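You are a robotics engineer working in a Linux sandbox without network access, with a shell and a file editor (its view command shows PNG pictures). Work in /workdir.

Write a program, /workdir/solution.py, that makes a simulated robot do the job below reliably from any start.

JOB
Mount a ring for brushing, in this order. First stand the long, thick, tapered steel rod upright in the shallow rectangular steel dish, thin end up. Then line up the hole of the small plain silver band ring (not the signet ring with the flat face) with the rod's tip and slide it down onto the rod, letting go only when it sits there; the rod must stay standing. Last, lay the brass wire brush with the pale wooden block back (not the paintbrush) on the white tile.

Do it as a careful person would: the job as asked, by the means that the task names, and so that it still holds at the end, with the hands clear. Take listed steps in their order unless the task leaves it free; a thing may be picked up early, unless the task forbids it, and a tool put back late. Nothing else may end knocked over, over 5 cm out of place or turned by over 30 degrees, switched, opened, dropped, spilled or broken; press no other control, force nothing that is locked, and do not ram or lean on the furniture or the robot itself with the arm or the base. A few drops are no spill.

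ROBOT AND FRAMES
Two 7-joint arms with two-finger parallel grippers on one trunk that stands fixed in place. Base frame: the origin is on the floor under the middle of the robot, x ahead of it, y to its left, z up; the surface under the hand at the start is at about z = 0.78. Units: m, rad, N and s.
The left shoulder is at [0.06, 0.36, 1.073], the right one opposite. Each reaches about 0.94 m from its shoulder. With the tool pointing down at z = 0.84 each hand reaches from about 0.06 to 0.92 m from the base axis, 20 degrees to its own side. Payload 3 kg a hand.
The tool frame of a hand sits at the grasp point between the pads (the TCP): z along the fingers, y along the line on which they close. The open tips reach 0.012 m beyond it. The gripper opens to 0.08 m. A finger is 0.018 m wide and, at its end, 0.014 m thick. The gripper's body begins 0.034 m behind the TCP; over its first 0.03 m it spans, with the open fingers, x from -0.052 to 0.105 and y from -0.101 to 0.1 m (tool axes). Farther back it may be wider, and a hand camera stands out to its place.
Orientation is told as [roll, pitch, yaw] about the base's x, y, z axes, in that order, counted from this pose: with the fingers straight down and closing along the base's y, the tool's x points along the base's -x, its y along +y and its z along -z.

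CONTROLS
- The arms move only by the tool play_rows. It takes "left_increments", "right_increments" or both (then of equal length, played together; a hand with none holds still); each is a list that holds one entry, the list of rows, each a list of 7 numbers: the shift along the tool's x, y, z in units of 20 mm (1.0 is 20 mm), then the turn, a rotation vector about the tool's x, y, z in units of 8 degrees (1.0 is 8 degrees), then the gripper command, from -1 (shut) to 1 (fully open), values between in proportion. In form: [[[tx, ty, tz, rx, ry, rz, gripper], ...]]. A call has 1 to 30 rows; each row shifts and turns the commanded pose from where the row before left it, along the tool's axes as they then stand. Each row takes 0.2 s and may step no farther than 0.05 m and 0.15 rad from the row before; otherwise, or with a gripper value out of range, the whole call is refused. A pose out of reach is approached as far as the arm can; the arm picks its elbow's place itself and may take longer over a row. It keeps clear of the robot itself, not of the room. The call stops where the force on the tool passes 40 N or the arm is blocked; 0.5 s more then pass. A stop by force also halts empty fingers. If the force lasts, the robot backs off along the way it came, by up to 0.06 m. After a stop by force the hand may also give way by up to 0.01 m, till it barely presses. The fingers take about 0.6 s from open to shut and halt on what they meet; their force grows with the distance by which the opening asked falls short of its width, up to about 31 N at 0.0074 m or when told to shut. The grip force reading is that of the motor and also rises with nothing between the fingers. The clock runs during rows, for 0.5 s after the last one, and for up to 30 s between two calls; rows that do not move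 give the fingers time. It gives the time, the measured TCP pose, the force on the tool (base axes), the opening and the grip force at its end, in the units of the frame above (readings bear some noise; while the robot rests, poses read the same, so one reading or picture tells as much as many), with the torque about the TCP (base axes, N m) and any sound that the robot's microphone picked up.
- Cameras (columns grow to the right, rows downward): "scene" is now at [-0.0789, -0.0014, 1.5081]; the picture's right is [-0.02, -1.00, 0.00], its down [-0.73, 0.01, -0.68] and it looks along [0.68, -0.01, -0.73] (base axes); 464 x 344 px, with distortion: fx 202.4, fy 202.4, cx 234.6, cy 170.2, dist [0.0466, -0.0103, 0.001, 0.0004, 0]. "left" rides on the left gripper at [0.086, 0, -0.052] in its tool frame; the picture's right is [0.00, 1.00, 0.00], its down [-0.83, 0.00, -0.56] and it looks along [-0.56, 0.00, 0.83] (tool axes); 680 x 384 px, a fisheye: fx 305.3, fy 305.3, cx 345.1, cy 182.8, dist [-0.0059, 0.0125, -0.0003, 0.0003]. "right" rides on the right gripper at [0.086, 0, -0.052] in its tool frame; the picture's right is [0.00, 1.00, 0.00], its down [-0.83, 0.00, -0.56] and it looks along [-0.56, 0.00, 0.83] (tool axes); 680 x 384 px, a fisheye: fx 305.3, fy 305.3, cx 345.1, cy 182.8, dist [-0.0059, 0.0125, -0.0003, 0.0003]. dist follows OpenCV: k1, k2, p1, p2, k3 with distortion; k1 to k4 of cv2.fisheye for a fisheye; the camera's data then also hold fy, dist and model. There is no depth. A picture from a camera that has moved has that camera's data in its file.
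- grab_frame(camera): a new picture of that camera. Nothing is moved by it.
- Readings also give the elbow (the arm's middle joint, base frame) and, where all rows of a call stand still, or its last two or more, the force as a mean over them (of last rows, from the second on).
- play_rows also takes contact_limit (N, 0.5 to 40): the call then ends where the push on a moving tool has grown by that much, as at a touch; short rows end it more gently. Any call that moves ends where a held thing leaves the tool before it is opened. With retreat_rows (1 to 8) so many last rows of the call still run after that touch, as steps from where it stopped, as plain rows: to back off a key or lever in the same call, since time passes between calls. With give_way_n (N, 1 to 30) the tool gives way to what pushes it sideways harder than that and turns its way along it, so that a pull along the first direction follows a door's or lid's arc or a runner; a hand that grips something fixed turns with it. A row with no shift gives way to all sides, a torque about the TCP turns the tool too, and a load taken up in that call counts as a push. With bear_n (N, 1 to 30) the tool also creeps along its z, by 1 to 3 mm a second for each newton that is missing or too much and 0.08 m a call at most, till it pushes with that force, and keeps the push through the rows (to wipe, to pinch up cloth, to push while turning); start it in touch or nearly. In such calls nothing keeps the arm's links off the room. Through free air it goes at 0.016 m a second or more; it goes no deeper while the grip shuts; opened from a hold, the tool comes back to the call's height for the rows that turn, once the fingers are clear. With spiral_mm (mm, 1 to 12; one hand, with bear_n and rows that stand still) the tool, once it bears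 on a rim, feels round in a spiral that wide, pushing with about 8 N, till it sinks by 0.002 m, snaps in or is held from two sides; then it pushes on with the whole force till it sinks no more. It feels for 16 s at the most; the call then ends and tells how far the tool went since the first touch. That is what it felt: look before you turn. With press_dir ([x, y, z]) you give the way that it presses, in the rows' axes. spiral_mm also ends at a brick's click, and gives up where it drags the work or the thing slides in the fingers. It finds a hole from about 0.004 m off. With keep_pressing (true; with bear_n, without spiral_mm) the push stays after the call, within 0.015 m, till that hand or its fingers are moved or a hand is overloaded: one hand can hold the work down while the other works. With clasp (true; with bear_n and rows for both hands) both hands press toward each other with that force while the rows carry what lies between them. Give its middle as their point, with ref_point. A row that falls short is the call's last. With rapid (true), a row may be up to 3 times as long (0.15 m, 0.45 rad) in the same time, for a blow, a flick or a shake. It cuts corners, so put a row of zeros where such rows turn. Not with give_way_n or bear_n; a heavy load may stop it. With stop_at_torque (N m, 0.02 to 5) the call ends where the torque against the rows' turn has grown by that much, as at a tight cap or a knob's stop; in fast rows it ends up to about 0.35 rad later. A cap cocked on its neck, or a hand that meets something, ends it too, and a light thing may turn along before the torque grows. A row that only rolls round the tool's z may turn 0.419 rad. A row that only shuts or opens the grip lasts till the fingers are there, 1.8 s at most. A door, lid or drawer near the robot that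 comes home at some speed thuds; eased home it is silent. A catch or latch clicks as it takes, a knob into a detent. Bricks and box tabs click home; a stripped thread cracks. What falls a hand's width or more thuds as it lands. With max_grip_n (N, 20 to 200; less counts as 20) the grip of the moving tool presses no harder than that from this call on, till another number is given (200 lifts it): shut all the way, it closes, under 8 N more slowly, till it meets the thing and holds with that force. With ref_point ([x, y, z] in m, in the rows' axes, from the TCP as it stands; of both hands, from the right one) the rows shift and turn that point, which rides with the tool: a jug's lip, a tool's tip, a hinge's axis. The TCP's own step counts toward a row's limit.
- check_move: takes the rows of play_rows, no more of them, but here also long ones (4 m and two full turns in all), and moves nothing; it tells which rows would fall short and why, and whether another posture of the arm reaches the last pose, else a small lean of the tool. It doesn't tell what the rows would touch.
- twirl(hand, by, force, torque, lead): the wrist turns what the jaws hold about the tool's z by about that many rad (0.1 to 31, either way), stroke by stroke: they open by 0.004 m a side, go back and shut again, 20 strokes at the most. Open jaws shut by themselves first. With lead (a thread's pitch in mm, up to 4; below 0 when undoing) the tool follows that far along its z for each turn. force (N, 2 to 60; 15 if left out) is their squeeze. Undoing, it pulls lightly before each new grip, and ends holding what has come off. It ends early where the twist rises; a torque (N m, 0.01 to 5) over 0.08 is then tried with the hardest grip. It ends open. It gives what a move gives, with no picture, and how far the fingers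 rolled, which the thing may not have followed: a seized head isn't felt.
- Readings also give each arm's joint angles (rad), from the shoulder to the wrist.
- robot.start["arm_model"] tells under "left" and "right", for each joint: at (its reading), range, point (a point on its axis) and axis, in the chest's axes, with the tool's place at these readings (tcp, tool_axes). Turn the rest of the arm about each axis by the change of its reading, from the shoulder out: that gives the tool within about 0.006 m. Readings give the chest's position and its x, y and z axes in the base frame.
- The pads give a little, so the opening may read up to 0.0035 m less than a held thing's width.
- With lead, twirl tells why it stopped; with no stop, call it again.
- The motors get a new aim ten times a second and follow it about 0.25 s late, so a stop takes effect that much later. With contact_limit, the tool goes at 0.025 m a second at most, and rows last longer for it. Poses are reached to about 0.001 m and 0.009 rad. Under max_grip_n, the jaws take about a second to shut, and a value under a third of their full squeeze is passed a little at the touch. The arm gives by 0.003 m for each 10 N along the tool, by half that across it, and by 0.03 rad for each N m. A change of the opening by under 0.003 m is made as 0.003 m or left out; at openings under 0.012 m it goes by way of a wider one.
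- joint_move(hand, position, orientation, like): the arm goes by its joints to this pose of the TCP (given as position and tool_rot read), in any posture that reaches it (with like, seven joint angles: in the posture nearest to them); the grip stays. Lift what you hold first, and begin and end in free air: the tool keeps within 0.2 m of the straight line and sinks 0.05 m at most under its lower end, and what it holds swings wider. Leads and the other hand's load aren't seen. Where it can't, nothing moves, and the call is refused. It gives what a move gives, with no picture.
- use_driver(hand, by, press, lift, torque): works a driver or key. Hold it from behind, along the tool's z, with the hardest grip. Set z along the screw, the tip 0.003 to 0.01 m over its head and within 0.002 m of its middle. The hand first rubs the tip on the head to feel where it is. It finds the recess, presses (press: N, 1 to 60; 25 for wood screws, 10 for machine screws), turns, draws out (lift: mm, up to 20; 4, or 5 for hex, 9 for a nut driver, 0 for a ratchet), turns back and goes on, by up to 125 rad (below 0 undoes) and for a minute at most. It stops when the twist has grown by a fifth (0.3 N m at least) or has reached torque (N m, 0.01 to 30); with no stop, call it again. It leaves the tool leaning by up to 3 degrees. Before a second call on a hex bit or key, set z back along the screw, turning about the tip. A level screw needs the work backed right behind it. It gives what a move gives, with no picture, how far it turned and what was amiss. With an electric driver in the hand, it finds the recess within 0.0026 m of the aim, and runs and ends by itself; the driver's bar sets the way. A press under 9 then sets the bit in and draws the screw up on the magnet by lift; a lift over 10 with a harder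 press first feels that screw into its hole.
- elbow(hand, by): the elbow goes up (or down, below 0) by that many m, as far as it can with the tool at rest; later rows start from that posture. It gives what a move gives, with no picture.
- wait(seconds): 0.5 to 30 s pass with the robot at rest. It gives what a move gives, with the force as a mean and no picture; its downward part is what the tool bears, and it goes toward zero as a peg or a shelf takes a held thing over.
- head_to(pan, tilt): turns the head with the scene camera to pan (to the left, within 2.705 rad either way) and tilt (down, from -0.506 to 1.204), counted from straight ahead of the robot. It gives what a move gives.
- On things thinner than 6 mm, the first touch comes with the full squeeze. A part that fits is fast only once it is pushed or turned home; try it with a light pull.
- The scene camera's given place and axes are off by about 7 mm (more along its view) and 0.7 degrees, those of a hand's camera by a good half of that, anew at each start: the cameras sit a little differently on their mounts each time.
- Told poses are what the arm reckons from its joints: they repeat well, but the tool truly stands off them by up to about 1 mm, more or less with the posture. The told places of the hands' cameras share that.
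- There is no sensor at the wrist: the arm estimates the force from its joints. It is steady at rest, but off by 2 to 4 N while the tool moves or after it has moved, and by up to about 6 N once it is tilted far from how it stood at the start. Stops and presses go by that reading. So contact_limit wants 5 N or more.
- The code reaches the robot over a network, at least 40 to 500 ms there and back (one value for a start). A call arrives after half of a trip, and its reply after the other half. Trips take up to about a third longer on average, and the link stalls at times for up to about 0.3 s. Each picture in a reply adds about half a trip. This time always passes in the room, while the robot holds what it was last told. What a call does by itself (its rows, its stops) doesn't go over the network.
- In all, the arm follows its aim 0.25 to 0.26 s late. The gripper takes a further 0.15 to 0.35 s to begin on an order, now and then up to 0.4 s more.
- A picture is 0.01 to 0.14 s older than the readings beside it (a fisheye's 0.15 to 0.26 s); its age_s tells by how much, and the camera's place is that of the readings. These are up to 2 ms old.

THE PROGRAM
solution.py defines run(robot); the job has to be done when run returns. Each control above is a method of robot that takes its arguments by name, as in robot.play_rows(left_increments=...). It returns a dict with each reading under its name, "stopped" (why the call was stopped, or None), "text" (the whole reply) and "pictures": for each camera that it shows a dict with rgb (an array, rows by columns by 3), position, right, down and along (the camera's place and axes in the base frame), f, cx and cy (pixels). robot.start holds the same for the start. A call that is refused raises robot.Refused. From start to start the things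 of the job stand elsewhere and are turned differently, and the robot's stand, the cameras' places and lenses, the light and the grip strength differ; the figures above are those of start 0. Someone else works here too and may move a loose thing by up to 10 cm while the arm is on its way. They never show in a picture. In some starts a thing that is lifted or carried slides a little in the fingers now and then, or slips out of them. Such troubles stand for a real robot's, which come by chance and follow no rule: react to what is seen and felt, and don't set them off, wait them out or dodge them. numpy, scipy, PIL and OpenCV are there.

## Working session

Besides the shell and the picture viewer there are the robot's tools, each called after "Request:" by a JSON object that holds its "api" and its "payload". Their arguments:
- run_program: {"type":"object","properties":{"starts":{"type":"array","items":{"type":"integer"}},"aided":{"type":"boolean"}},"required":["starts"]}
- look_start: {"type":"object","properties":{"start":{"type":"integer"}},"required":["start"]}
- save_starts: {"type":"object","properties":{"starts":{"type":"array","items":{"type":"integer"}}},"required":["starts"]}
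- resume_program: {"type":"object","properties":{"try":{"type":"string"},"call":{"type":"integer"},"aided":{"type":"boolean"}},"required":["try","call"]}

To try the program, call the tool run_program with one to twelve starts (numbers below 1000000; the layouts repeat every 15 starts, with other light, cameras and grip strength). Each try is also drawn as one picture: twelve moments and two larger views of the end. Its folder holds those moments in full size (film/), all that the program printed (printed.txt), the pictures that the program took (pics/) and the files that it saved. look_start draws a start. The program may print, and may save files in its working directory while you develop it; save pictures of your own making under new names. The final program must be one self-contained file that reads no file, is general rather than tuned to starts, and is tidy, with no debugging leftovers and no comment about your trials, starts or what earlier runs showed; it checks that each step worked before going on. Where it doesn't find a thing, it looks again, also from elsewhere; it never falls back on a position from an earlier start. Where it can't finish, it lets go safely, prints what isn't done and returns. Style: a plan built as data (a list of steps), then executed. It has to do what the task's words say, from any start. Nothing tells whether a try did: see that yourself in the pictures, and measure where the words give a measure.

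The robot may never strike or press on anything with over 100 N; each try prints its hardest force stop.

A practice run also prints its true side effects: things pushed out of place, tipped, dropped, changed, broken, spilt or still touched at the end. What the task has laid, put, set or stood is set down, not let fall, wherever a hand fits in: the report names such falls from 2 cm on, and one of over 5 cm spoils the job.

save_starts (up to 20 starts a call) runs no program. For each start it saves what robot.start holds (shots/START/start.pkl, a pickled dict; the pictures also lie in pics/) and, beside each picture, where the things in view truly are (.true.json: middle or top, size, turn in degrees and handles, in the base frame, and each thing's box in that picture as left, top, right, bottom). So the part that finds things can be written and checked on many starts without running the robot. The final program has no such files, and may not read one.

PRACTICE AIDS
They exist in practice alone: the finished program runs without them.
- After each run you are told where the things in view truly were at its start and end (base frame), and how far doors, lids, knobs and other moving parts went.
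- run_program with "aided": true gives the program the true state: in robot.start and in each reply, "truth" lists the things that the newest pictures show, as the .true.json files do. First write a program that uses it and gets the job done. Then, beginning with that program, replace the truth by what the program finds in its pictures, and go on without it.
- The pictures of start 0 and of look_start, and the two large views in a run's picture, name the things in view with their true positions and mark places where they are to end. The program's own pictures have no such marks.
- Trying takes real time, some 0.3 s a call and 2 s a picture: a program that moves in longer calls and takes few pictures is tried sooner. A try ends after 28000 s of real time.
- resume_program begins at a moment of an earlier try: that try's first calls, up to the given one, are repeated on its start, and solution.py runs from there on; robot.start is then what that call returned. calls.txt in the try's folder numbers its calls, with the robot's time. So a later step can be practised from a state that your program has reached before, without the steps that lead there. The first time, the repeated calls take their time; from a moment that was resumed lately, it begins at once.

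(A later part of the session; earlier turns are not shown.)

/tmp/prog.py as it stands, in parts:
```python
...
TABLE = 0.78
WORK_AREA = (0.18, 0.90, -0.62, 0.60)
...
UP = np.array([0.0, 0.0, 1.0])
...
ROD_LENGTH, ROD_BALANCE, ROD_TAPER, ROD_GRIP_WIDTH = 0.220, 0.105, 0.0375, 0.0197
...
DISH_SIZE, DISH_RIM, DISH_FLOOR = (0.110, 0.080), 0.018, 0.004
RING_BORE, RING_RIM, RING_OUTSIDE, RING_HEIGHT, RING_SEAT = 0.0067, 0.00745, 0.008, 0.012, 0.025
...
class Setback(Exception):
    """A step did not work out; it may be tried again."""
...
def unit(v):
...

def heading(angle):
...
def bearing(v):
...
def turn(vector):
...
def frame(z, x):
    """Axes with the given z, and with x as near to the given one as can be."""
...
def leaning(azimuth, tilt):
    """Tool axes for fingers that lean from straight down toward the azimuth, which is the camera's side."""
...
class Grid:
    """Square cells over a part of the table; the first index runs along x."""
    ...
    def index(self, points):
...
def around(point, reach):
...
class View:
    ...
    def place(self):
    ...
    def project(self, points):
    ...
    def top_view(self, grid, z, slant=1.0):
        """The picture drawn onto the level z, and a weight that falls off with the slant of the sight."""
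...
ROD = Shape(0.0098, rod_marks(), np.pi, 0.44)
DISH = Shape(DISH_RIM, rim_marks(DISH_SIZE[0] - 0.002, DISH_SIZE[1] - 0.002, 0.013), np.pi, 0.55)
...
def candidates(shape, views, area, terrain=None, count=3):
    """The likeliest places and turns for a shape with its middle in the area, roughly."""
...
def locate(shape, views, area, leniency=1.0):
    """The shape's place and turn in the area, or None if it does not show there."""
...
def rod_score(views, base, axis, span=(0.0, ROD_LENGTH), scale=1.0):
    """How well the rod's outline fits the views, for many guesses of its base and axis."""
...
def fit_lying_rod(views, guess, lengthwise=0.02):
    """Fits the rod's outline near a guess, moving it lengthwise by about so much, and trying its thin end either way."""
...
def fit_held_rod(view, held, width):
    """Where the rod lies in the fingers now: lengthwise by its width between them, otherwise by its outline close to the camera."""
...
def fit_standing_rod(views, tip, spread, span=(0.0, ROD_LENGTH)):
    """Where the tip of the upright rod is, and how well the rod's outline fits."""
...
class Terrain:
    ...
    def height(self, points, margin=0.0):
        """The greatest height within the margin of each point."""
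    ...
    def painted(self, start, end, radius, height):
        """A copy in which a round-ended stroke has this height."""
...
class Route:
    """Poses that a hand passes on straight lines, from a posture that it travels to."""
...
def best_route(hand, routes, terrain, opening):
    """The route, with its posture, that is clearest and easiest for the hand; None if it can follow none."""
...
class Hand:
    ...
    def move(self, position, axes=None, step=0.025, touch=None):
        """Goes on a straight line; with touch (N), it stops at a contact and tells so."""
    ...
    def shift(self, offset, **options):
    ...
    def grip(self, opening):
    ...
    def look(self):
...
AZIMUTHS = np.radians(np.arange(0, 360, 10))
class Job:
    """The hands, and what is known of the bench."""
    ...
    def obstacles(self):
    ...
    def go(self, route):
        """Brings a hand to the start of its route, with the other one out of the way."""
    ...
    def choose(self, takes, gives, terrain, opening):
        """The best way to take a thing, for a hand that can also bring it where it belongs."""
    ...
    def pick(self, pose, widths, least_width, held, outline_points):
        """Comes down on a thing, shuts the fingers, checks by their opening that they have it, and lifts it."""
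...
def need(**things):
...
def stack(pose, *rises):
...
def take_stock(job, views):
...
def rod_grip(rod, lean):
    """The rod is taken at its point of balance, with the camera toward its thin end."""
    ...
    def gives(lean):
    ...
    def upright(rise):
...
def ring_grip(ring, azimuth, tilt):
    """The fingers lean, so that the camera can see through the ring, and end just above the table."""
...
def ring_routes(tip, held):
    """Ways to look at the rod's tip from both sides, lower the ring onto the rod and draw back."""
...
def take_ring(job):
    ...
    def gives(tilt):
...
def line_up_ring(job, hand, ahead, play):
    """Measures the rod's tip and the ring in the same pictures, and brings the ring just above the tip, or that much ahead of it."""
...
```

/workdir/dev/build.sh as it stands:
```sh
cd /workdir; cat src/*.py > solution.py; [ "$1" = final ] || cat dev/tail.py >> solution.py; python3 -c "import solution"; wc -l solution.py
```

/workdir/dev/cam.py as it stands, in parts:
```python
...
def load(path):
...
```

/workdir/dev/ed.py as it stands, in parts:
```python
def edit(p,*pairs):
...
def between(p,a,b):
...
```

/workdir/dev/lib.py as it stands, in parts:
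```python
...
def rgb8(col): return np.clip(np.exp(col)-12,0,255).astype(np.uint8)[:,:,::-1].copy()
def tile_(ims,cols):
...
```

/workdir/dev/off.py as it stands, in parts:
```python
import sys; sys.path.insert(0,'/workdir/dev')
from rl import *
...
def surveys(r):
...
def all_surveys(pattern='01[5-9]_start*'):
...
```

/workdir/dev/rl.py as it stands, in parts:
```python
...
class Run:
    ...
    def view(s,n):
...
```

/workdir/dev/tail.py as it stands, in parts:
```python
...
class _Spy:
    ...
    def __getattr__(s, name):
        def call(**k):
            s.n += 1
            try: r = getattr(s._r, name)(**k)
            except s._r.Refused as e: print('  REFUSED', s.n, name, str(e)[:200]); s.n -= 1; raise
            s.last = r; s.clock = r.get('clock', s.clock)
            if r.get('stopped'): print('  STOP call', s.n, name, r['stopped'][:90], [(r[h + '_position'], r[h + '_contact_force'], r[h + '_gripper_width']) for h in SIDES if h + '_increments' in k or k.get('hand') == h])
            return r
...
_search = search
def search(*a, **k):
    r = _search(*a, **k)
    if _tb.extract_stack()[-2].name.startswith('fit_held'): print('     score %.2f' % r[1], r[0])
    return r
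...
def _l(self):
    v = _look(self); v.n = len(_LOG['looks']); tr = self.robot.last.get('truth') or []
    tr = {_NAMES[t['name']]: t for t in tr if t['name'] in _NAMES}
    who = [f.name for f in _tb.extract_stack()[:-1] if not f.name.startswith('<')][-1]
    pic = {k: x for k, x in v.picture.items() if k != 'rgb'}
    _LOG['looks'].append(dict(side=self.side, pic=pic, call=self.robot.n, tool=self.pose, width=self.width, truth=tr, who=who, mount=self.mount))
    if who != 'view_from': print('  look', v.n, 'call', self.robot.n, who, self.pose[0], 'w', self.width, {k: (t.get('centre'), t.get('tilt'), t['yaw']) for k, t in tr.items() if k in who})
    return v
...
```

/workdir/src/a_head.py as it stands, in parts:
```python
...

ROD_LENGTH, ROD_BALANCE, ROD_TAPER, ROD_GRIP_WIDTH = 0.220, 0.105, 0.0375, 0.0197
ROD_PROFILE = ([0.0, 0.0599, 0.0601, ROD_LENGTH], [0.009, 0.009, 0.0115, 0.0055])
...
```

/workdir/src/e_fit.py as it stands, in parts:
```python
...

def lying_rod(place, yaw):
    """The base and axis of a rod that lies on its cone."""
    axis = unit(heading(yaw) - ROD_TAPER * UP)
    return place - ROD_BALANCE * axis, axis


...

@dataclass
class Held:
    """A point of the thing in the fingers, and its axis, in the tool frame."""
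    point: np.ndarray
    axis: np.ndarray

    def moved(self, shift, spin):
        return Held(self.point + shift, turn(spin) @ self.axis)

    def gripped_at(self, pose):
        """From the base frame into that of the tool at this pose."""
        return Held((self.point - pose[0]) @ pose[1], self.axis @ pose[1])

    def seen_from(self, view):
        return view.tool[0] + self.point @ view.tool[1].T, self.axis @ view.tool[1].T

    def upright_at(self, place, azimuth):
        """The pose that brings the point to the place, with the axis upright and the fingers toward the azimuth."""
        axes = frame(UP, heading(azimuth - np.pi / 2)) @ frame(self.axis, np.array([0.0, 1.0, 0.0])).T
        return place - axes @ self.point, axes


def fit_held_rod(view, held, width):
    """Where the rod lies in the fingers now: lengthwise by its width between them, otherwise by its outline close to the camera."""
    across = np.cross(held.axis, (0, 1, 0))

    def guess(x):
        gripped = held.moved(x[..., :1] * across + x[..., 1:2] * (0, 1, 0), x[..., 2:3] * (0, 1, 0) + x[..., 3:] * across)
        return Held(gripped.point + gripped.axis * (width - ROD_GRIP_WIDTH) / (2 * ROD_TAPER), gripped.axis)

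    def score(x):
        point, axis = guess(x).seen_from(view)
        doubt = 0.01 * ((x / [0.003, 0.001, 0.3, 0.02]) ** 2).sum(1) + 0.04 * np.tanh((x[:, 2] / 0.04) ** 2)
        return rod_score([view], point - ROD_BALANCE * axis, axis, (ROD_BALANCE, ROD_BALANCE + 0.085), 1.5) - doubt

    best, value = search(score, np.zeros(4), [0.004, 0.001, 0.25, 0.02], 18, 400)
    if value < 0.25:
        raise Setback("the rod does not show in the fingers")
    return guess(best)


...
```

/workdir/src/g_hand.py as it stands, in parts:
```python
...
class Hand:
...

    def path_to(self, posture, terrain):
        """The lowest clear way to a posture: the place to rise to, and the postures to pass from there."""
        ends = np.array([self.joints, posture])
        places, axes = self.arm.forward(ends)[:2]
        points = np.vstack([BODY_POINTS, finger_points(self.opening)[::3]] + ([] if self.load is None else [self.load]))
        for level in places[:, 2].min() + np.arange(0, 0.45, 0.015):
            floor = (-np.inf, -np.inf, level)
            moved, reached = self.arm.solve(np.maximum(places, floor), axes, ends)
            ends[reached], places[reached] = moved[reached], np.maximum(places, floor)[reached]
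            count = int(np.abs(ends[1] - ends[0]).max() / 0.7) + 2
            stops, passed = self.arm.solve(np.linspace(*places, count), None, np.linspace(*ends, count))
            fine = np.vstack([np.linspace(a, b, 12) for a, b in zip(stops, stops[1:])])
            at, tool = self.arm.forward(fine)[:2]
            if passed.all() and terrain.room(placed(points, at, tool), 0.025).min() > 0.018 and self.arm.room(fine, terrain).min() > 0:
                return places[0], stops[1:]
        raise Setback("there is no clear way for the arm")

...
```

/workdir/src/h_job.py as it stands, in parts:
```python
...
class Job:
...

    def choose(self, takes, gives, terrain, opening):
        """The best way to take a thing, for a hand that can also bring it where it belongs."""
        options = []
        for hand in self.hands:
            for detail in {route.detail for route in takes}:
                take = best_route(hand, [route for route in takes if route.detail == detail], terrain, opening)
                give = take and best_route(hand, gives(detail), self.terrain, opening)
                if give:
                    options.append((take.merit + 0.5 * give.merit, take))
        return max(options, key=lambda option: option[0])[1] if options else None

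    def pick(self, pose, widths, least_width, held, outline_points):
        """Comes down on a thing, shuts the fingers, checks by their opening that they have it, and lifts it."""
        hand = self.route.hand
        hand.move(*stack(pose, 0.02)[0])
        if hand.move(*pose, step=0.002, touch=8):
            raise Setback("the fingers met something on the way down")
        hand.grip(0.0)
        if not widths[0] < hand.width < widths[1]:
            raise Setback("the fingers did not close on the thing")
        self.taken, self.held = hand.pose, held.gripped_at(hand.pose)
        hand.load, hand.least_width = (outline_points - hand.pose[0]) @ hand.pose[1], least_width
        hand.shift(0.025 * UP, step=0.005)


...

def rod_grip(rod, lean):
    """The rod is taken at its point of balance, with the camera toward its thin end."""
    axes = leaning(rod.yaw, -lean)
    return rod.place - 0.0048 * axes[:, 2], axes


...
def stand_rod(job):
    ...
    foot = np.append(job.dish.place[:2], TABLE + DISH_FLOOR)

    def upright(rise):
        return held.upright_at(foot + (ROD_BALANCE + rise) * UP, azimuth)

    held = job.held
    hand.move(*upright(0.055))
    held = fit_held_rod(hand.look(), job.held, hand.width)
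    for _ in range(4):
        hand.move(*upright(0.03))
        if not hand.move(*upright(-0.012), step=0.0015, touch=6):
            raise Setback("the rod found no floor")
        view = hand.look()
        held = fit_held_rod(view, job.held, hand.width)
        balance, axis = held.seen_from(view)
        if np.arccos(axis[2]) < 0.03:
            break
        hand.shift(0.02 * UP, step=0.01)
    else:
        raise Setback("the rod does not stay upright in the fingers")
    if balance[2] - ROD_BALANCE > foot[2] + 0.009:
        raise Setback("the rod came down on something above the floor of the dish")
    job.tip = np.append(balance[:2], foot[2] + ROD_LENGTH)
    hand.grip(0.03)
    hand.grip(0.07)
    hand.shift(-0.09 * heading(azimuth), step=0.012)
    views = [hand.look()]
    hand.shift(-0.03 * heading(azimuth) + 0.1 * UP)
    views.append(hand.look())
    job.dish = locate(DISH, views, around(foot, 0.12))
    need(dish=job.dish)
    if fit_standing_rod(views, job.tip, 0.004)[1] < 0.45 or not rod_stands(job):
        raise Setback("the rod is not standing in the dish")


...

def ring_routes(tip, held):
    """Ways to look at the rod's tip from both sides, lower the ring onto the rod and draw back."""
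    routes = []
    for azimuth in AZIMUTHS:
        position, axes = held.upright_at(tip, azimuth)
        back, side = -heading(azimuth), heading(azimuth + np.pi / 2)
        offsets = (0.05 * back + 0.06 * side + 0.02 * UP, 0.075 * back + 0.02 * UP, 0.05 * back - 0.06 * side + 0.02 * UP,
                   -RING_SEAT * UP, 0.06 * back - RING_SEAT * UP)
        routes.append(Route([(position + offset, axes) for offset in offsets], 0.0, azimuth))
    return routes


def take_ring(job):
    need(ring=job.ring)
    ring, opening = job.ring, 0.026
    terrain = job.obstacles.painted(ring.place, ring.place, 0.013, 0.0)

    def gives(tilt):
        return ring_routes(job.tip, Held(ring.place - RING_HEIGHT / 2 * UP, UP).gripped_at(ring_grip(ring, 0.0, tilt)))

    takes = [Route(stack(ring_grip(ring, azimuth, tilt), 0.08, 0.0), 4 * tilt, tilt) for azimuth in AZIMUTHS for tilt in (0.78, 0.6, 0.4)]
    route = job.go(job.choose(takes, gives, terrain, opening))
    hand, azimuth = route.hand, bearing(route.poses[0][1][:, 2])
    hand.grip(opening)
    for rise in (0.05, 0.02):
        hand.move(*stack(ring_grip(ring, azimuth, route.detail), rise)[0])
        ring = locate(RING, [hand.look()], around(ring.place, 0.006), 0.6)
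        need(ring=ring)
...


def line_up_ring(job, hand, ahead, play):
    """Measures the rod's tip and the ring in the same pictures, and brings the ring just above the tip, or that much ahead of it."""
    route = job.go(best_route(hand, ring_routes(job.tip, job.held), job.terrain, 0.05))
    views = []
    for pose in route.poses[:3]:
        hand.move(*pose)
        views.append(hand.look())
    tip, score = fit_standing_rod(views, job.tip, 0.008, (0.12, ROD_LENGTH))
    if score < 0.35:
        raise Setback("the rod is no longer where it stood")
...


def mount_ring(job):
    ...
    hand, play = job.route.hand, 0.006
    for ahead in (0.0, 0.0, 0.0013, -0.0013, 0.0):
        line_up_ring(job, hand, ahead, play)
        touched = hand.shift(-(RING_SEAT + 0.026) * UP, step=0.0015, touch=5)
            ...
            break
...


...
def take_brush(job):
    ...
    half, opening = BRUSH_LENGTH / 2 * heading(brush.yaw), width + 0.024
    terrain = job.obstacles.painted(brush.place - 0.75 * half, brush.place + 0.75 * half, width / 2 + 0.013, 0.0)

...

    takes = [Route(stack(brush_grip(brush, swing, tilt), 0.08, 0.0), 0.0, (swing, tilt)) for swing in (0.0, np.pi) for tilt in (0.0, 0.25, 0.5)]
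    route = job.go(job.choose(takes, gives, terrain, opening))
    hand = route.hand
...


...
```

```bash
cd /workdir && cat > dev/sidev.py <<'E'
from off import *
rows=[]
for d,c in (('019_start51',(0.54,-0.251,0.788)),('019_start49',(0.693,-0.354,0.792)),('019_start50',(0.613,-0.285,0.792))):
    r=Run(d); ids=surveys(r)[-1]; c=np.array(c); vs=[r.view(i) for i in ids]
    vs=sorted(vs,key=lambda v:np.linalg.norm(v.position-c))
    n=0
    for v in vs:
        p=v.project(c[None])[0]
        if not (20<p[0]<660 and 20<p[1]<364) or v.clear[int(p[1]),int(p[0])]<1: continue
        im=cv2.getRectSubPix(rgb8(v.colour),(40,40),tuple(map(float,p))); rows.append(cv2.resize(im,None,fx=5,fy=5,interpolation=cv2.INTER_CUBIC)); n+=1
        if n==5: break
    rows+= [np.zeros((200,200,3),np.uint8)]*(5-n)
    g=Grid(around(c,0.025),0.00025); T=0;W=0
    for v in vs:
        col,w=v.top_view(g,c[2]+0.004,0.8); T=T+col*w[...,None]; W=W+w
    rows.append(rgb8(T/W[...,None])[::-1,::-1])
cv2.imwrite('pics/a.png',tile_(rows,6))
E
dev/py dev/sidev.py
```

```text
(no output)
```

View /workdir/pics/a.png

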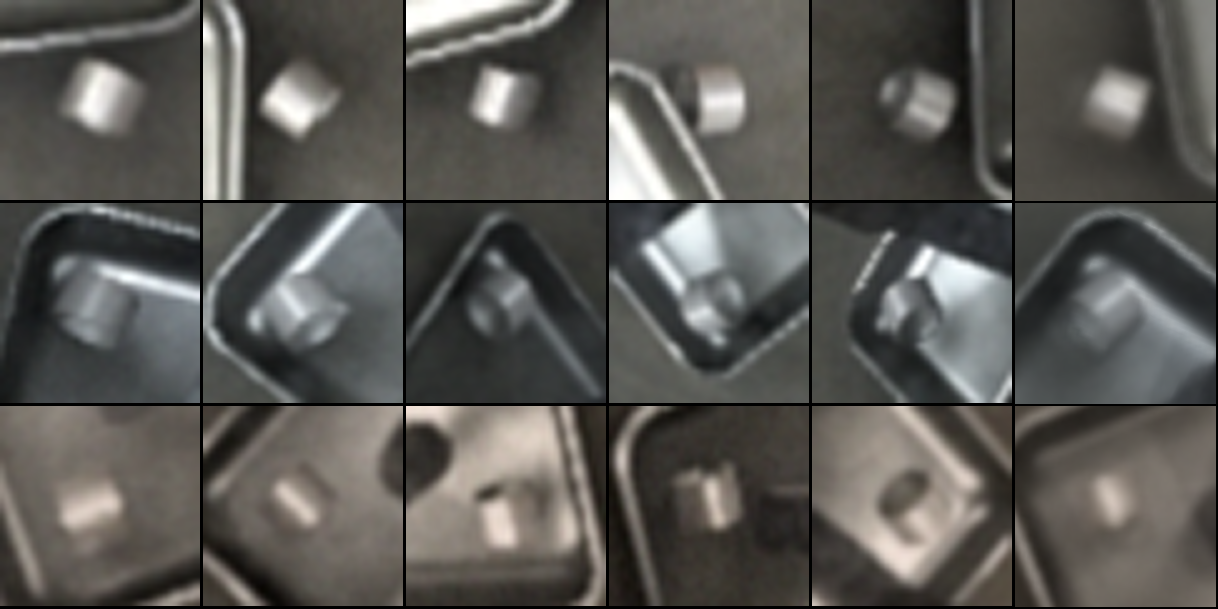

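```bash
cd /workdir && cp -r src /tmp/src_019 && cat dev/ed.py && cat > dev/edge.py <<'E'
from off import *
r=Run('018_start43'); vs=[r.view(i) for i in surveys(r)[0]]
g=Grid((0.1,1.15,-0.8,0.8),0.0015); T=0;W=0
for v in vs:
    col,w=v.top_view(g,TABLE,1.0); T=T+col*w[...,None]; W=W+w
im=rgb8(T/(W[...,None]+1e-6))
for x in np.arange(0.2,1.15,0.1): i=int(g.index(np.array([x,0]))[0]); im[i,::8]=(0,255,255)
for y in np.arange(-0.7,0.8,0.1): j=int(g.index(np.array([0,y]))[1]); im[::8,j]=(0,255,255) if abs(y)>0.01 else (0,0,255)
cv2.imwrite('pics/a.png',im[::-1,::-1])
E
dev/py dev/edge.py
```

```text
def edit(p,*pairs):
    s=open(p).read()
    for a,b in pairs:
        assert s.count(a)==1,(p,a,s.count(a))
        s=s.replace(a,b)
    open(p,'w').write(s)
def between(p,a,b):
    s=open(p).read(); i=s.index(a); return s[i:s.index(b,i)]
A,B,C,D,E,F,G,J=('/workdir/src/'+n+'.py' for n in 'a_head b_view c_height d_find e_fit f_arm g_hand h_job'.split())
```

View /workdir/pics/a.png

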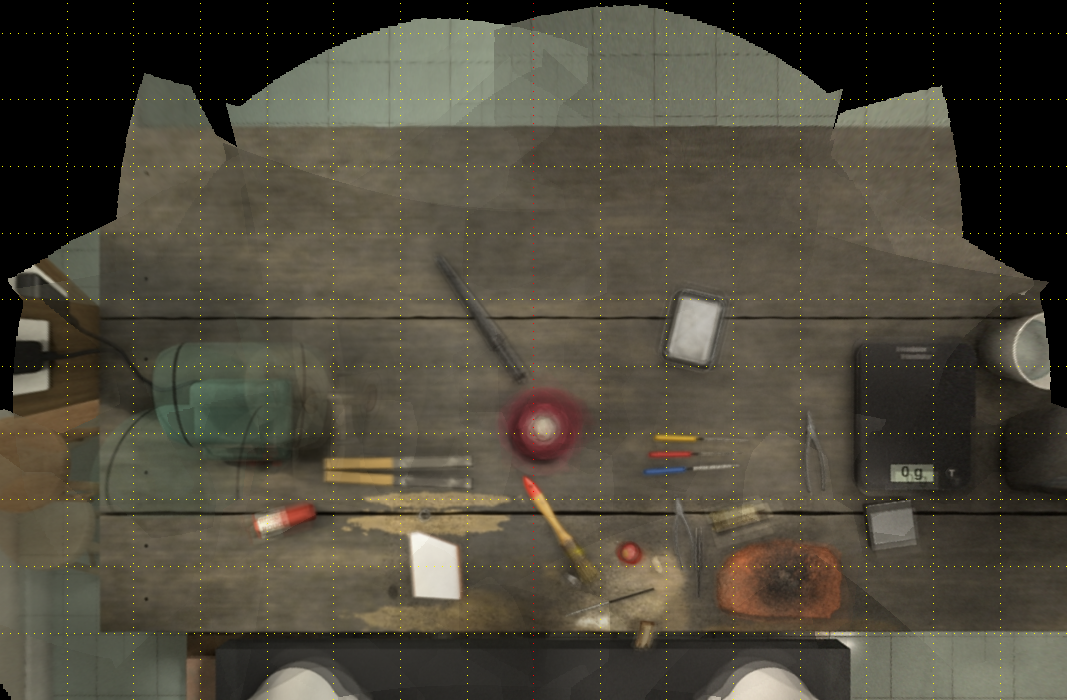

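```bash
cd /workdir && sed -i 's/\bHeld\b/Placement/g' src/*.py dev/tail.py && cat > /tmp/e1.py <<'E'
import sys; sys.path.insert(0,'/workdir/dev')
from ed import *
held=between(E,'@dataclass\nclass Placement','def fit_held_rod')
edit(E,(held,''))
edit(E,(between(E,'def lying_rod','def fit_held_rod'),'''def fit_lying_rod(views, guess, spread):
    """Fits the rod's outline near a guess. The spread is how far that may be off lengthwise, sideways, in height, in slope and in turn."""
    ways = frame(UP, guess.axis).T

    def moved(x):
        return guess.moved(x[..., :3] @ ways, x[..., 3:] @ ways[1:])

    def score(x):
        rod = moved(x)
        return rod_score(views, rod.point - ROD_BALANCE * rod.axis, rod.axis)

    best, value = search(score, np.zeros(5), spread)
    return moved(best), value


def find_lying_rod(views, terrain):
    """The rod's point of balance and its axis, toward the thin end. It counts as propped on something only on good evidence."""
    fits = []
    for guess in candidates(ROD, views, WORK_AREA, terrain, 2):
        near = sorted(views, key=lambda view: np.linalg.norm(view.position - guess.place))[:8]
        for way in (1, -1):
            axis = unit(way * heading(guess.yaw) - ROD_TAPER * UP)
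            for rise, spread, doubt in ((0.0, [0.02, 0.004, 0, 0, 0.05], 0.0), (0.012, [0.02, 0.008, 0.012, 0.15, 0.08], 0.08)):
                rod, score = fit_lying_rod(near, Placement(guess.place + rise * UP, axis), spread)
                fits.append(((guess.score + score - doubt) / 2, rod))
    score, rod = max(fits, key=lambda fit: fit[0])
    return rod if score > ROD.least_score else None


'''),
(between(E,'    across = np.cross(held.axis, (0, 1, 0))','    best, value = search(score, np.zeros(4), [0.004'),'''    along, across = (ROD_GRIP_WIDTH - width) / (2 * ROD_TAPER), np.cross(held.axis, (0, 1, 0))
    between_pads = Placement(held.point + (ROD_GRIP_DEPTH * UP - held.point) @ held.axis * held.axis, held.axis)

    def guess(x):
        rod = between_pads.moved(x[..., :1] * across + x[..., 1:2] * (0, 1, 0), x[..., 2:3] * (0, 1, 0) + x[..., 3:] * across)
        return Placement(rod.point - along * rod.axis, rod.axis)

    def score(x):
        point, axis = guess(x).seen_from(view)
        doubt = 0.01 * ((x / [0.003, 0.001, 0.3, 0.02]) ** 2).sum(1) + 0.04 * np.tanh((x[:, 2] / 0.04) ** 2)
        return rod_score([view], point - ROD_BALANCE * axis, axis, (ROD_BALANCE + along, min(ROD_BALANCE + along + 0.085, ROD_LENGTH)), 1.5) - doubt

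'''))
edit(A,('ROD_LENGTH, ROD_BALANCE, ROD_TAPER, ROD_GRIP_WIDTH = 0.220, 0.105, 0.0375, 0.0197','ROD_LENGTH, ROD_BALANCE, ROD_TAPER = 0.220, 0.105, 0.0375\nROD_GRIP_WIDTH, ROD_GRIP_DEPTH = 0.0197, 0.0048'),
('def search(','''@dataclass
class Placement:
    """A point of a thing and its axis, in the base frame or, for a held thing, in the tool frame."""
    point: np.ndarray
    axis: np.ndarray

    def moved(self, shift, spin):
        return Placement(self.point + shift, turn(spin) @ self.axis)

    def gripped_at(self, pose):
        """From the base frame into that of the tool at this pose."""
        return Placement((self.point - pose[0]) @ pose[1], self.axis @ pose[1])

    def seen_from(self, view):
        return view.tool[0] + self.point @ view.tool[1].T, self.axis @ view.tool[1].T

    def brought_to(self, place, azimuth, axis=UP):
        """The pose that brings a held thing's point to the place and its axis along this one, with the camera toward the azimuth."""
        axes = frame(axis, heading(azimuth - np.pi / 2)) @ frame(self.axis, np.array([0.0, 1.0, 0.0])).T
        return place - axes @ self.point, axes


def search('''))
s=open(J).read().replace('upright_at','brought_to'); open(J,'w').write(s)
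edit(G,('''            count = int(np.abs(ends[1] - ends[0]).max() / 0.7) + 2
''','''            count = int(max(np.abs(ends[1] - ends[0]).max() / 0.7, np.linalg.norm(places[1] - places[0]) / stride)) + 2
'''),
('''        for level in places''','''        stride = np.inf if self.load is None else 0.08
        for level in places'''),
('"""The lowest clear way to a posture: the place to rise to, and the postures to pass from there."""','"""The lowest clear way to a posture: the place to rise to, and the postures to pass from there. With a load, the strides are short."""'))
edit(J,(between(J,'    def choose(','    def pick('),'''    def choose(self, takes, gives, opening):
        """The best way to take a thing, for a hand that can also bring it where it belongs."""
        options = [best_route(hand, [route for route in takes if route.detail == detail], self.obstacles, opening)
                   for hand in self.hands for detail in {route.detail for route in takes}]
        best, best_merit = None, -np.inf
        for take in sorted(filter(None, options), key=lambda route: -route.merit):
            give = take.merit > best_merit and best_route(take.hand, gives(take.detail), self.terrain, opening)
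            if give and take.merit + 0.5 * give.merit > best_merit:
                best, best_merit = take, take.merit + 0.5 * give.merit
        return best

'''),
(between(J,'def rod_grip','    for _ in range(4):\n        hand.move(*upright(0.03))'),'''def rod_grip(rod, lean, along):
    """The rod is taken at its point of balance or that far along from it, with the camera toward its thin end."""
    axes = leaning(bearing(rod.axis), -lean)
    return np.maximum(rod.point + along * rod.axis, (-np.inf, -np.inf, TABLE + ROD.height)) - ROD_GRIP_DEPTH * axes[:, 2], axes


def rod_points(rod):
    return rod.point + (np.linspace(0, ROD_LENGTH, 12)[:, None] - ROD_BALANCE) * rod.axis


def rod_pose(held, foot, azimuth, slope=np.pi / 2):
    """The pose that holds the rod's thick end at the foot, with the rod rising from there toward the azimuth."""
    axis = np.cos(slope) * heading(azimuth) + np.sin(slope) * UP
    return held.brought_to(foot + ROD_BALANCE * axis, azimuth, axis)


def floor_of(dish):
    return np.append(dish.place[:2], TABLE + DISH_FLOOR)


def rod_routes(job, held):
    """Ways to tip the rod up low over bare table beside the dish, stand it in the dish and draw back."""
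    routes = []
    for azimuth in AZIMUTHS:
        back, side = -heading(azimuth), heading(azimuth + np.pi / 2)
        feet = floor_of(job.dish) + [0.03 * UP, 0 * UP, 0.09 * back, 0.12 * back + 0.1 * UP]
        for foot in feet[0] + 0.1 * back + np.outer((-0.12, 0.12), side):
            clutter = job.terrain.height(foot - np.outer(np.linspace(0, ROD_LENGTH, 12), back), 0.04).max()
            poses = [rod_pose(held, foot, azimuth, slope) for slope in (0.0, 0.5, 1.0, np.pi / 2)] + [rod_pose(held, place, azimuth) for place in feet]
            routes.append(Route(poses, -20 * np.sqrt(clutter) - 2 * np.linalg.norm(poses[0][0] - job.rod.point), azimuth))
    return routes


def take_rod(job):
    need(rod=job.rod, dish=job.dish)
    rod, opening = job.rod, 0.034
    job.terrain = job.terrain.painted(*rod_points(rod)[[0, -1]], 0.016, 0.0)
    takes = [Route(stack(rod_grip(rod, lean, along), 0.12, 0.0), 4 * (lean - 0.2) - 50 * abs(along), (lean, along))
             for lean in (0.2, 0.1, 0.0) for along in (0.0, 0.018, -0.03, 0.036, 0.054)]
    route = job.go(job.choose(takes, lambda way: rod_routes(job, rod.gripped_at(rod_grip(rod, *way))), opening))
    hand = route.hand
    views = [hand.look()]
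    hand.grip(opening)
    hand.move(*stack(route.poses[1], 0.035)[0])
    seen, score = fit_lying_rod(views + [hand.look()], rod, [0, 0.004, 0, 0, 0.05])
    if score < 0.2 + 30 * np.linalg.norm(seen.point - rod.point) or seen.axis @ rod.axis < 0.99:
        raise Setback("the rod is no longer where it was")
    width = ROD_GRIP_WIDTH - 2 * ROD_TAPER * route.detail[1]
    job.pick(rod_grip(seen, *route.detail), (width - 0.0015, width + 0.0015), 0.008, seen, rod_points(seen))


def stand_rod(job):
    hand = job.route.hand
    route = job.go(best_route(hand, rod_routes(job, job.held), job.terrain, 0.07))
    hand.move(*route.poses[1])
    views = hand.look_from(route.poses[2:4])
    job.dish = locate(DISH, views, around(job.dish.place, 0.12))
    need(dish=job.dish)
    foot, azimuth, held = floor_of(job.dish), route.detail, fit_held_rod(views[-1], job.held, hand.width)
'''),
('hand.move(*upright(0.03))','hand.move(*rod_pose(held, foot + 0.028 * UP, azimuth))'),
('hand.move(*upright(-0.012), step','hand.move(*rod_pose(held, foot - 0.012 * UP, azimuth), step'),
('''    hand.shift(-0.03 * heading(azimuth) + 0.1 * UP)
    views.append(hand.look())
''','''    hand.shift(-0.03 * heading(azimuth) + 0.1 * UP)
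    views.append(hand.look())
'''),
(between(J,'def ring_routes','def take_ring'),'''def ring_routes(tip, held):
    """Ways to come up to the rod low, look at its tip from both sides, lower the ring onto it and draw back."""
    routes = []
    for azimuth in AZIMUTHS:
        position, axes = held.brought_to(tip, azimuth)
        back = -heading(azimuth)
        for side in np.outer((-0.06, 0.06), heading(azimuth + np.pi / 2)):
            looks = np.array([0.05 * back + side, 0.075 * back, 0.05 * back - side]) + 0.02 * UP
            offsets = (0.12 * back + side - 0.17 * UP, *looks, -RING_SEAT * UP, 0.06 * back - RING_SEAT * UP)
            routes.append(Route([(position + offset, axes) for offset in offsets], 0.0, azimuth))
    return routes


'''),
('    terrain = job.obstacles.painted(ring.place, ring.place, 0.013, 0.0)','    job.terrain = job.terrain.painted(ring.place, ring.place, 0.013, 0.0)'),
('''0.0), 4 * tilt, tilt) for azimuth in AZIMUTHS for tilt in (0.78, 0.6, 0.4)]
    route = job.go(job.choose(takes, gives, terrain, opening))''','''0.0), 4 * (tilt - 0.78), tilt) for azimuth in AZIMUTHS for tilt in (0.78, 0.6, 0.4)]
    route = job.go(job.choose(takes, gives, opening))'''),
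(between(J,'def line_up_ring','    tip, score = fit_standing_rod(views, job.tip, 0.008'),'''def line_up_ring(job, ahead, play):
    """Measures the rod's tip and the ring in the same pictures, and brings the ring just above the tip, or that much ahead of it."""
    route, hand = job.route, job.route.hand
    views = hand.look_from(route.poses[1:4])
'''),
('''    for ahead in (0.0, 0.0, 0.0013, -0.0013, 0.0):
        line_up_ring(job, hand, ahead, play)''','''    job.go(best_route(hand, ring_routes(job.tip, job.held), job.terrain, 0.05))
    for ahead in (0.0, 0.0, 0.0013, -0.0013, 0.0):
        line_up_ring(job, ahead, play)'''),
('    terrain = job.obstacles.painted(brush.place - 0.75','    job.terrain = job.terrain.painted(brush.place - 0.75'),
('''(0.0, 0.25, 0.5)]
    route = job.go(job.choose(takes, gives, terrain, opening))''','''(0.0, 0.25, 0.5)]
    route = job.go(job.choose(takes, gives, opening))'''))
edit(G,('    def path_to(','''    def look_from(self, poses):
        views = []
        for pose in poses:
            self.move(*pose)
            views.append(self.look())
        return views

    def path_to('''))
T='/workdir/dev/tail.py'
edit(T,("if not f.name.startswith('<')][-1]","if not f.name.startswith('<') and f.name != 'look_from'][-1]"),
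("            s.last = r; s.clock","            if name == 'joint_move' and r[k['hand'] + '_gripper_width'] < 0.045: print('    jm', s.n, np.array(k['position']), '%.1fs' % (r['clock'] - s.clock))\n            s.last = r; s.clock"))
E
python3 /tmp/e1.py && sh dev/build.sh && grep -n "Held\|lying_rod" dev/*.py | grep -v tail | cut -c1-100 | head
```

```text
1436 solution.py
dev/t_ring.py:11:    c=cs[0]; held=Held(**c[1][1][1]); ns=c[1][0][1]
dev/zring.py:8:        h=Held(**c[2][1])
```

```bash
cd /workdir && cat > dev/t_plan.py <<'E'
from off import *
import prog
class Stop(Exception): pass
def fmt(x): return 'None' if x is None else '%s m%.2f d%s q%s'%(x.hand.side,x.merit,np.round(x.detail,3),x.posture.round(1))
part=int(sys.argv[1]); pat=sys.argv[2] if len(sys.argv)>2 else ''
for k,(name,get) in enumerate(all_surveys()):
    if k%2!=part or pat not in name: continue
    f=f'/tmp/stock_{name}.pkl'; j=Job(R)
    if os.path.exists(f): j.__dict__.update(pickle.load(open(f,'rb')))
    else:
        take_stock(j,get()); pickle.dump({a:getattr(j,a) for a in 'terrain dish rod ring tile tile_shape brush'.split()},open(f,'wb'))
    if j.rod is None or j.dish is None: print(name,'no rod'); continue
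    def go(route): j.route=route; raise Stop
    j.go=go; t=time.time()
    try: take_rod(j)
    except Stop: pass
    t=time.time()-t; r=j.route; g=None
    if r:
        g=best_route(r.hand,rod_routes(j,j.rod.gripped_at(rod_grip(j.rod,*r.detail))),j.terrain,0.07)
    print(name,j.rod.point.round(3),'%.0f %.2f'%(np.degrees(bearing(j.rod.axis)),j.rod.axis[2]),'dish',j.dish.place[:2].round(2),'%.0fs'%t,fmt(r),'|',g and 'm%.2f az%.0f at%s'%(g.merit,np.degrees(g.detail),g.poses[3][0][:2].round(2)),flush=True)
    if j.ring:
        j.tip=floor_of(j.dish)+ROD_LENGTH*UP; t=time.time()
        try: take_ring(j)
        except Stop: pass
        t=time.time()-t; r=j.route
        g=r and best_route(r.hand,ring_routes(j.tip,Placement(j.ring.place-RING_HEIGHT/2*UP,UP).gripped_at(ring_grip(j.ring,0.0,r.detail))),j.terrain,0.05)
        print('      ring','%.0fs'%t,fmt(r),'|',g and 'm%.2f az%.0f at%s'%(g.merit,np.degrees(g.detail),g.poses[0][0].round(2)),flush=True)
E
rm -f /tmp/stock_*; export OMP_NUM_THREADS=1 OPENBLAS_NUM_THREADS=1; (timeout 560 dev/py dev/t_plan.py 0 > /tmp/p0.txt 2>&1 &  sleep 3; timeout 555 dev/py dev/t_plan.py 1 > /tmp/p1.txt 2>&1; wait); cat /tmp/p0.txt /tmp/p1.txt | cut -c1-200
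```

```text
s15 [0.668 0.063 0.79 ] 61 -0.04 dish [ 0.66 -0.16] 4s right m-0.96 d[0.2 0. ] q[ 0.2  1.1  0.9  1.  -0.8  1.6 -3.3] | m-1.07 az90 at[ 0.78 -0.26]
      ring 2s right m-0.98 d0.78 q[ 0.9  0.5  0.2  2.  -1.4  0.8 -0.9] | m-0.08 az80 at[ 0.58 -0.27  0.84]
s17 [0.619 0.071 0.79 ] -176 -0.04 dish [ 0.6  -0.18] 4s right m-1.11 d[0.1 0. ] q[ 0.6  0.6  0.1  1.6 -0.1  0.8  0.7] | m-1.00 az320 at[ 0.6  -0.03]
      ring 2s right m-1.39 d0.6 q[ 0.8  0.4  0.1  2.1 -1.   0.8 -1. ] | m-0.07 az100 at[ 0.57 -0.31  0.84]
s19 [0.675 0.037 0.79 ] -28 -0.04 dish [ 0.66 -0.37] 2s right m-0.45 d[0.2 0. ] q[ 0.4  0.8  0.2  1.2 -0.   1.2 -2.1] | m-1.00 az320 at[ 0.66 -0.21]
      ring 2s right m-0.38 d0.78 q[0.8 0.1 0.4 2.5 2.1 0.4 0.5] | m-0.09 az290 at[ 0.56 -0.28  0.84]
s21 [ 0.664 -0.145  0.79 ] -89 -0.04 dish [ 0.56 -0.32] 1s right m-0.20 d[0.2 0. ] q[ 0.2  0.4  0.1  1.9  0.2  0.8 -1.4] | m-0.40 az310 at[ 0.59 -0.16]
      ring 2s right m-1.13 d0.6 q[ 0.8  0.5  0.1  1.9 -0.9  0.9 -1. ] | m-0.07 az100 at[ 0.53 -0.44  0.84]
s23 [ 0.657 -0.087  0.79 ] -59 -0.04 dish [ 0.65 -0.31] 2s right m-1.84 d[0. 0.] q[ 0.3  0.5  0.1  1.8 -0.1  0.9 -1.6] | m-0.73 az330 at[ 0.62 -0.15]
      ring 2s right m-0.98 d0.78 q[ 1.1  0.4  0.3  2.1 -1.3  0.9 -0.9] | m-0.08 az70 at[ 0.56 -0.4   0.84]
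s25 [0.679 0.093 0.79 ] -11 -0.04 dish [ 0.6  -0.24] 2s left m-0.36 d[0.2 0. ] q[ 0.4  0.7  0.1  1.5  0.   1.2 -2.9] | m-1.00 az0 at[ 0.49 -0.12]
      ring 2s left m-0.42 d0.78 q[ 0.7  0.5 -0.4  2.   0.8  1.3  0.5] | m-0.26 az350 at[ 0.49 -0.16  0.84]
s29 [ 0.661 -0.144  0.79 ] -87 -0.04 dish [ 0.56 -0.27] 1s right m-0.20 d[0.2 0. ] q[ 0.2  0.4  0.1  1.9  0.2  0.8 -1.5] | m-0.29 az320 at[ 0.56 -0.11]
      ring 2s right m-2.08 d0.6 q[1.  0.5 0.2 1.9 0.9 0.6 1.3] | m-0.06 az110 at[ 0.54 -0.4   0.84]
015_31:0 [0.636 0.093 0.79 ] -93 -0.04 dish [ 0.65 -0.29] 3s right m-0.33 d[0.2 0. ] q[ 0.5  0.7  0.1  1.5  0.1  0.8 -1. ] | m-0.95 az320 at[ 0.65 -0.13]
      ring 3s right m-1.22 d0.6 q[0.7 0.2 0.2 2.4 1.1 0.5 1. ] | m-0.08 az90 at[ 0.59 -0.41  0.84]
015_7:0 [0.63  0.011 0.79 ] -63 -0.04 dish [ 0.61 -0.19] 1s right m-0.85 d[0.2 0. ] q[ 0.4  0.6  0.2  1.7  0.1  0.9 -1.6] | m-0.72 az320 at[ 0.61 -0.03]
      ring 2s right m-0.72 d0.78 q[0.2 0.1 0.2 2.5 0.9 1.  0.6] | m-0.07 az90 at[ 0.55 -0.31  0.84]
016_33:0 [0.68  0.07  0.785] 18 -0.06 dish [ 0.62 -0.27] 5s right m-0.94 d[0.2 0. ] q[ 0.5  1.1  0.1  0.8 -0.1  1.5 -2.8] | m-0.86 az320 at[ 0.62 -0.11]
      ring 2s right m-1.46 d0.78 q[0.9 0.5 0.3 2.  1.1 0.6 1. ] | m-0.08 az80 at[ 0.54 -0.38  0.84]
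016_33:44 no rod
016_35:20 [0.645 0.074 0.784] 50 -0.03 dish [ 0.61 -0.31] 7s right m-2.75 d[ 0.1  -0.03] q[ 0.3  0.7  0.5  1.4 -0.4  1.1 -3.2] | m-1.39 az320 at[ 0.61 -0.15]
      ring 2s left m-3.66 d0.78 q[ 0.3  0.1  0.2  2.6 -1.6  0.7 -0.7] | m-0.42 az340 at[ 0.52 -0.22  0.84]
016_36:0 [ 0.657 -0.143  0.79 ] -88 -0.04 dish [ 0.56 -0.31] 1s right m-0.20 d[0.2 0. ] q[ 0.2  0.4  0.1  1.9  0.2  0.7 -1.4] | m-0.40 az310 at[ 0.59 -0.16]
      ring 2s right m-1.13 d0.6 q[ 0.8  0.5  0.1  2.  -1.   0.8 -1.1] | m-0.07 az270 at[ 0.5  -0.19  0.84]
s16 [0.636 0.095 0.79 ] -93 -0.04 dish [ 0.65 -0.29] 3s right m-0.33 d[0.2 0. ] q[ 0.5  0.7  0.1  1.5  0.1  0.8 -1. ] | m-0.95 az320 at[ 0.65 -0.13]
      ring 2s right m-1.00 d0.78 q[ 1.1  0.6  0.1  1.8 -0.4  1.5 -0.4] | m-0.08 az70 at[ 0.55 -0.38  0.84]
s18 [0.678 0.07  0.79 ] 19 -0.04 dish [ 0.62 -0.27] 4s right m-0.90 d[0.2 0. ] q[ 0.5  1.1  0.1  0.8 -0.1  1.5 -2.8] | m-0.81 az320 at[ 0.62 -0.11]
      ring 2s right m-1.42 d0.78 q[0.9 0.6 0.3 1.9 1.  0.8 1. ] | m-0.08 az80 at[ 0.54 -0.38  0.84]
s20 [0.65  0.069 0.79 ] 52 -0.04 dish [ 0.61 -0.32] 2s right m-1.12 d[0.2 0. ] q[ 0.3  1.   0.5  1.1 -0.5  1.4 -3.2] | m-0.86 az320 at[ 0.61 -0.16]
      ring 2s right m-2.89 d0.78 q[ 0.8  0.6  0.2  1.9 -1.5  0.6 -1.1] | m-0.08 az80 at[ 0.53 -0.42  0.84]
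s22 [0.63  0.012 0.79 ] -63 -0.04 dish [ 0.61 -0.19] 2s right m-0.80 d[0.2 0. ] q[ 0.4  0.6  0.2  1.7  0.1  0.9 -1.6] | m-0.85 az90 at[ 0.73 -0.3 ]
      ring 2s right m-0.72 d0.78 q[0.2 0.1 0.2 2.5 0.9 1.  0.6] | m-0.07 az90 at[ 0.55 -0.31  0.84]
s24 [0.645 0.045 0.79 ] 112 -0.04 dish [ 0.64 -0.28] 4s right m-1.27 d[0.1 0. ] q[ 1.1  0.8 -0.6  1.5  0.3  1.   1.6] | m-0.79 az330 at[ 0.61 -0.13]
      ring 2s right m-0.42 d0.78 q[0.4 0.3 0.1 2.3 0.  1.4 0.1] | m-0.08 az80 at[ 0.56 -0.39  0.84]
s26 [0.649 0.048 0.79 ] 75 -0.04 dish [ 0.62 -0.17] 4s right m-1.13 d[0.2 0. ] q[ 0.2  0.9  0.7  1.2 -0.7  1.4 -3.5] | m-0.89 az100 at[ 0.76 -0.26]
      ring 2s left m-0.75 d0.78 q[ 0.4  0.1  0.1  2.5 -0.1  1.3 -0.1] | m-0.24 az0 at[ 0.5  -0.11  0.84]
015_30:0 [0.667 0.063 0.79 ] 62 -0.04 dish [ 0.66 -0.16] 8s right m-2.20 d[0.1   0.018] q[ 0.2  1.1  0.9  1.  -0.8  1.4 -3.3] | m-1.03 az90 at[ 0.78 -0.26]
      ring 2s right m-0.93 d0.78 q[ 0.9  0.4  0.1  2.1 -1.5  0.6 -1. ] | m-0.08 az80 at[ 0.58 -0.27  0.84]
015_4:0 [0.675 0.036 0.79 ] -28 -0.04 dish [ 0.66 -0.37] 5s right m-1.73 d[0.2   0.018] q[ 0.4  0.9  0.2  1.2 -0.   1.2 -2.1] | m-1.05 az320 at[ 0.65 -0.21]
      ring 2s right m-1.70 d0.78 q[0.8 0.3 0.2 2.3 0.9 1.  0.7] | m-0.09 az290 at[ 0.56 -0.28  0.84]
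016_32:0 [0.618 0.071 0.79 ] -176 -0.04 dish [ 0.6  -0.18] 3s right m-1.11 d[0.1 0. ] q[ 0.6  0.6  0.1  1.6 -0.1  0.8  0.7] | m-1.05 az320 at[ 0.6  -0.03]
      ring 2s right m-0.91 d0.78 q[ 0.9  0.5  0.1  2.  -1.1  1.  -0.8] | m-0.11 az330 at[ 0.47 -0.18  0.84]
016_33:26 no rod
016_35:0 [0.649 0.07  0.79 ] 53 -0.04 dish [ 0.61 -0.32] 1s right m-1.55 d[0.2 0. ] q[ 0.3  1.   0.5  1.1 -0.5  1.4 -3.2] | m-0.86 az320 at[ 0.61 -0.16]
      ring 2s right m-5.69 d0.78 q[ 0.8  0.6  0.2  1.9 -1.5  0.6 -1.1] | m-0.08 az290 at[ 0.51 -0.22  0.84]
```

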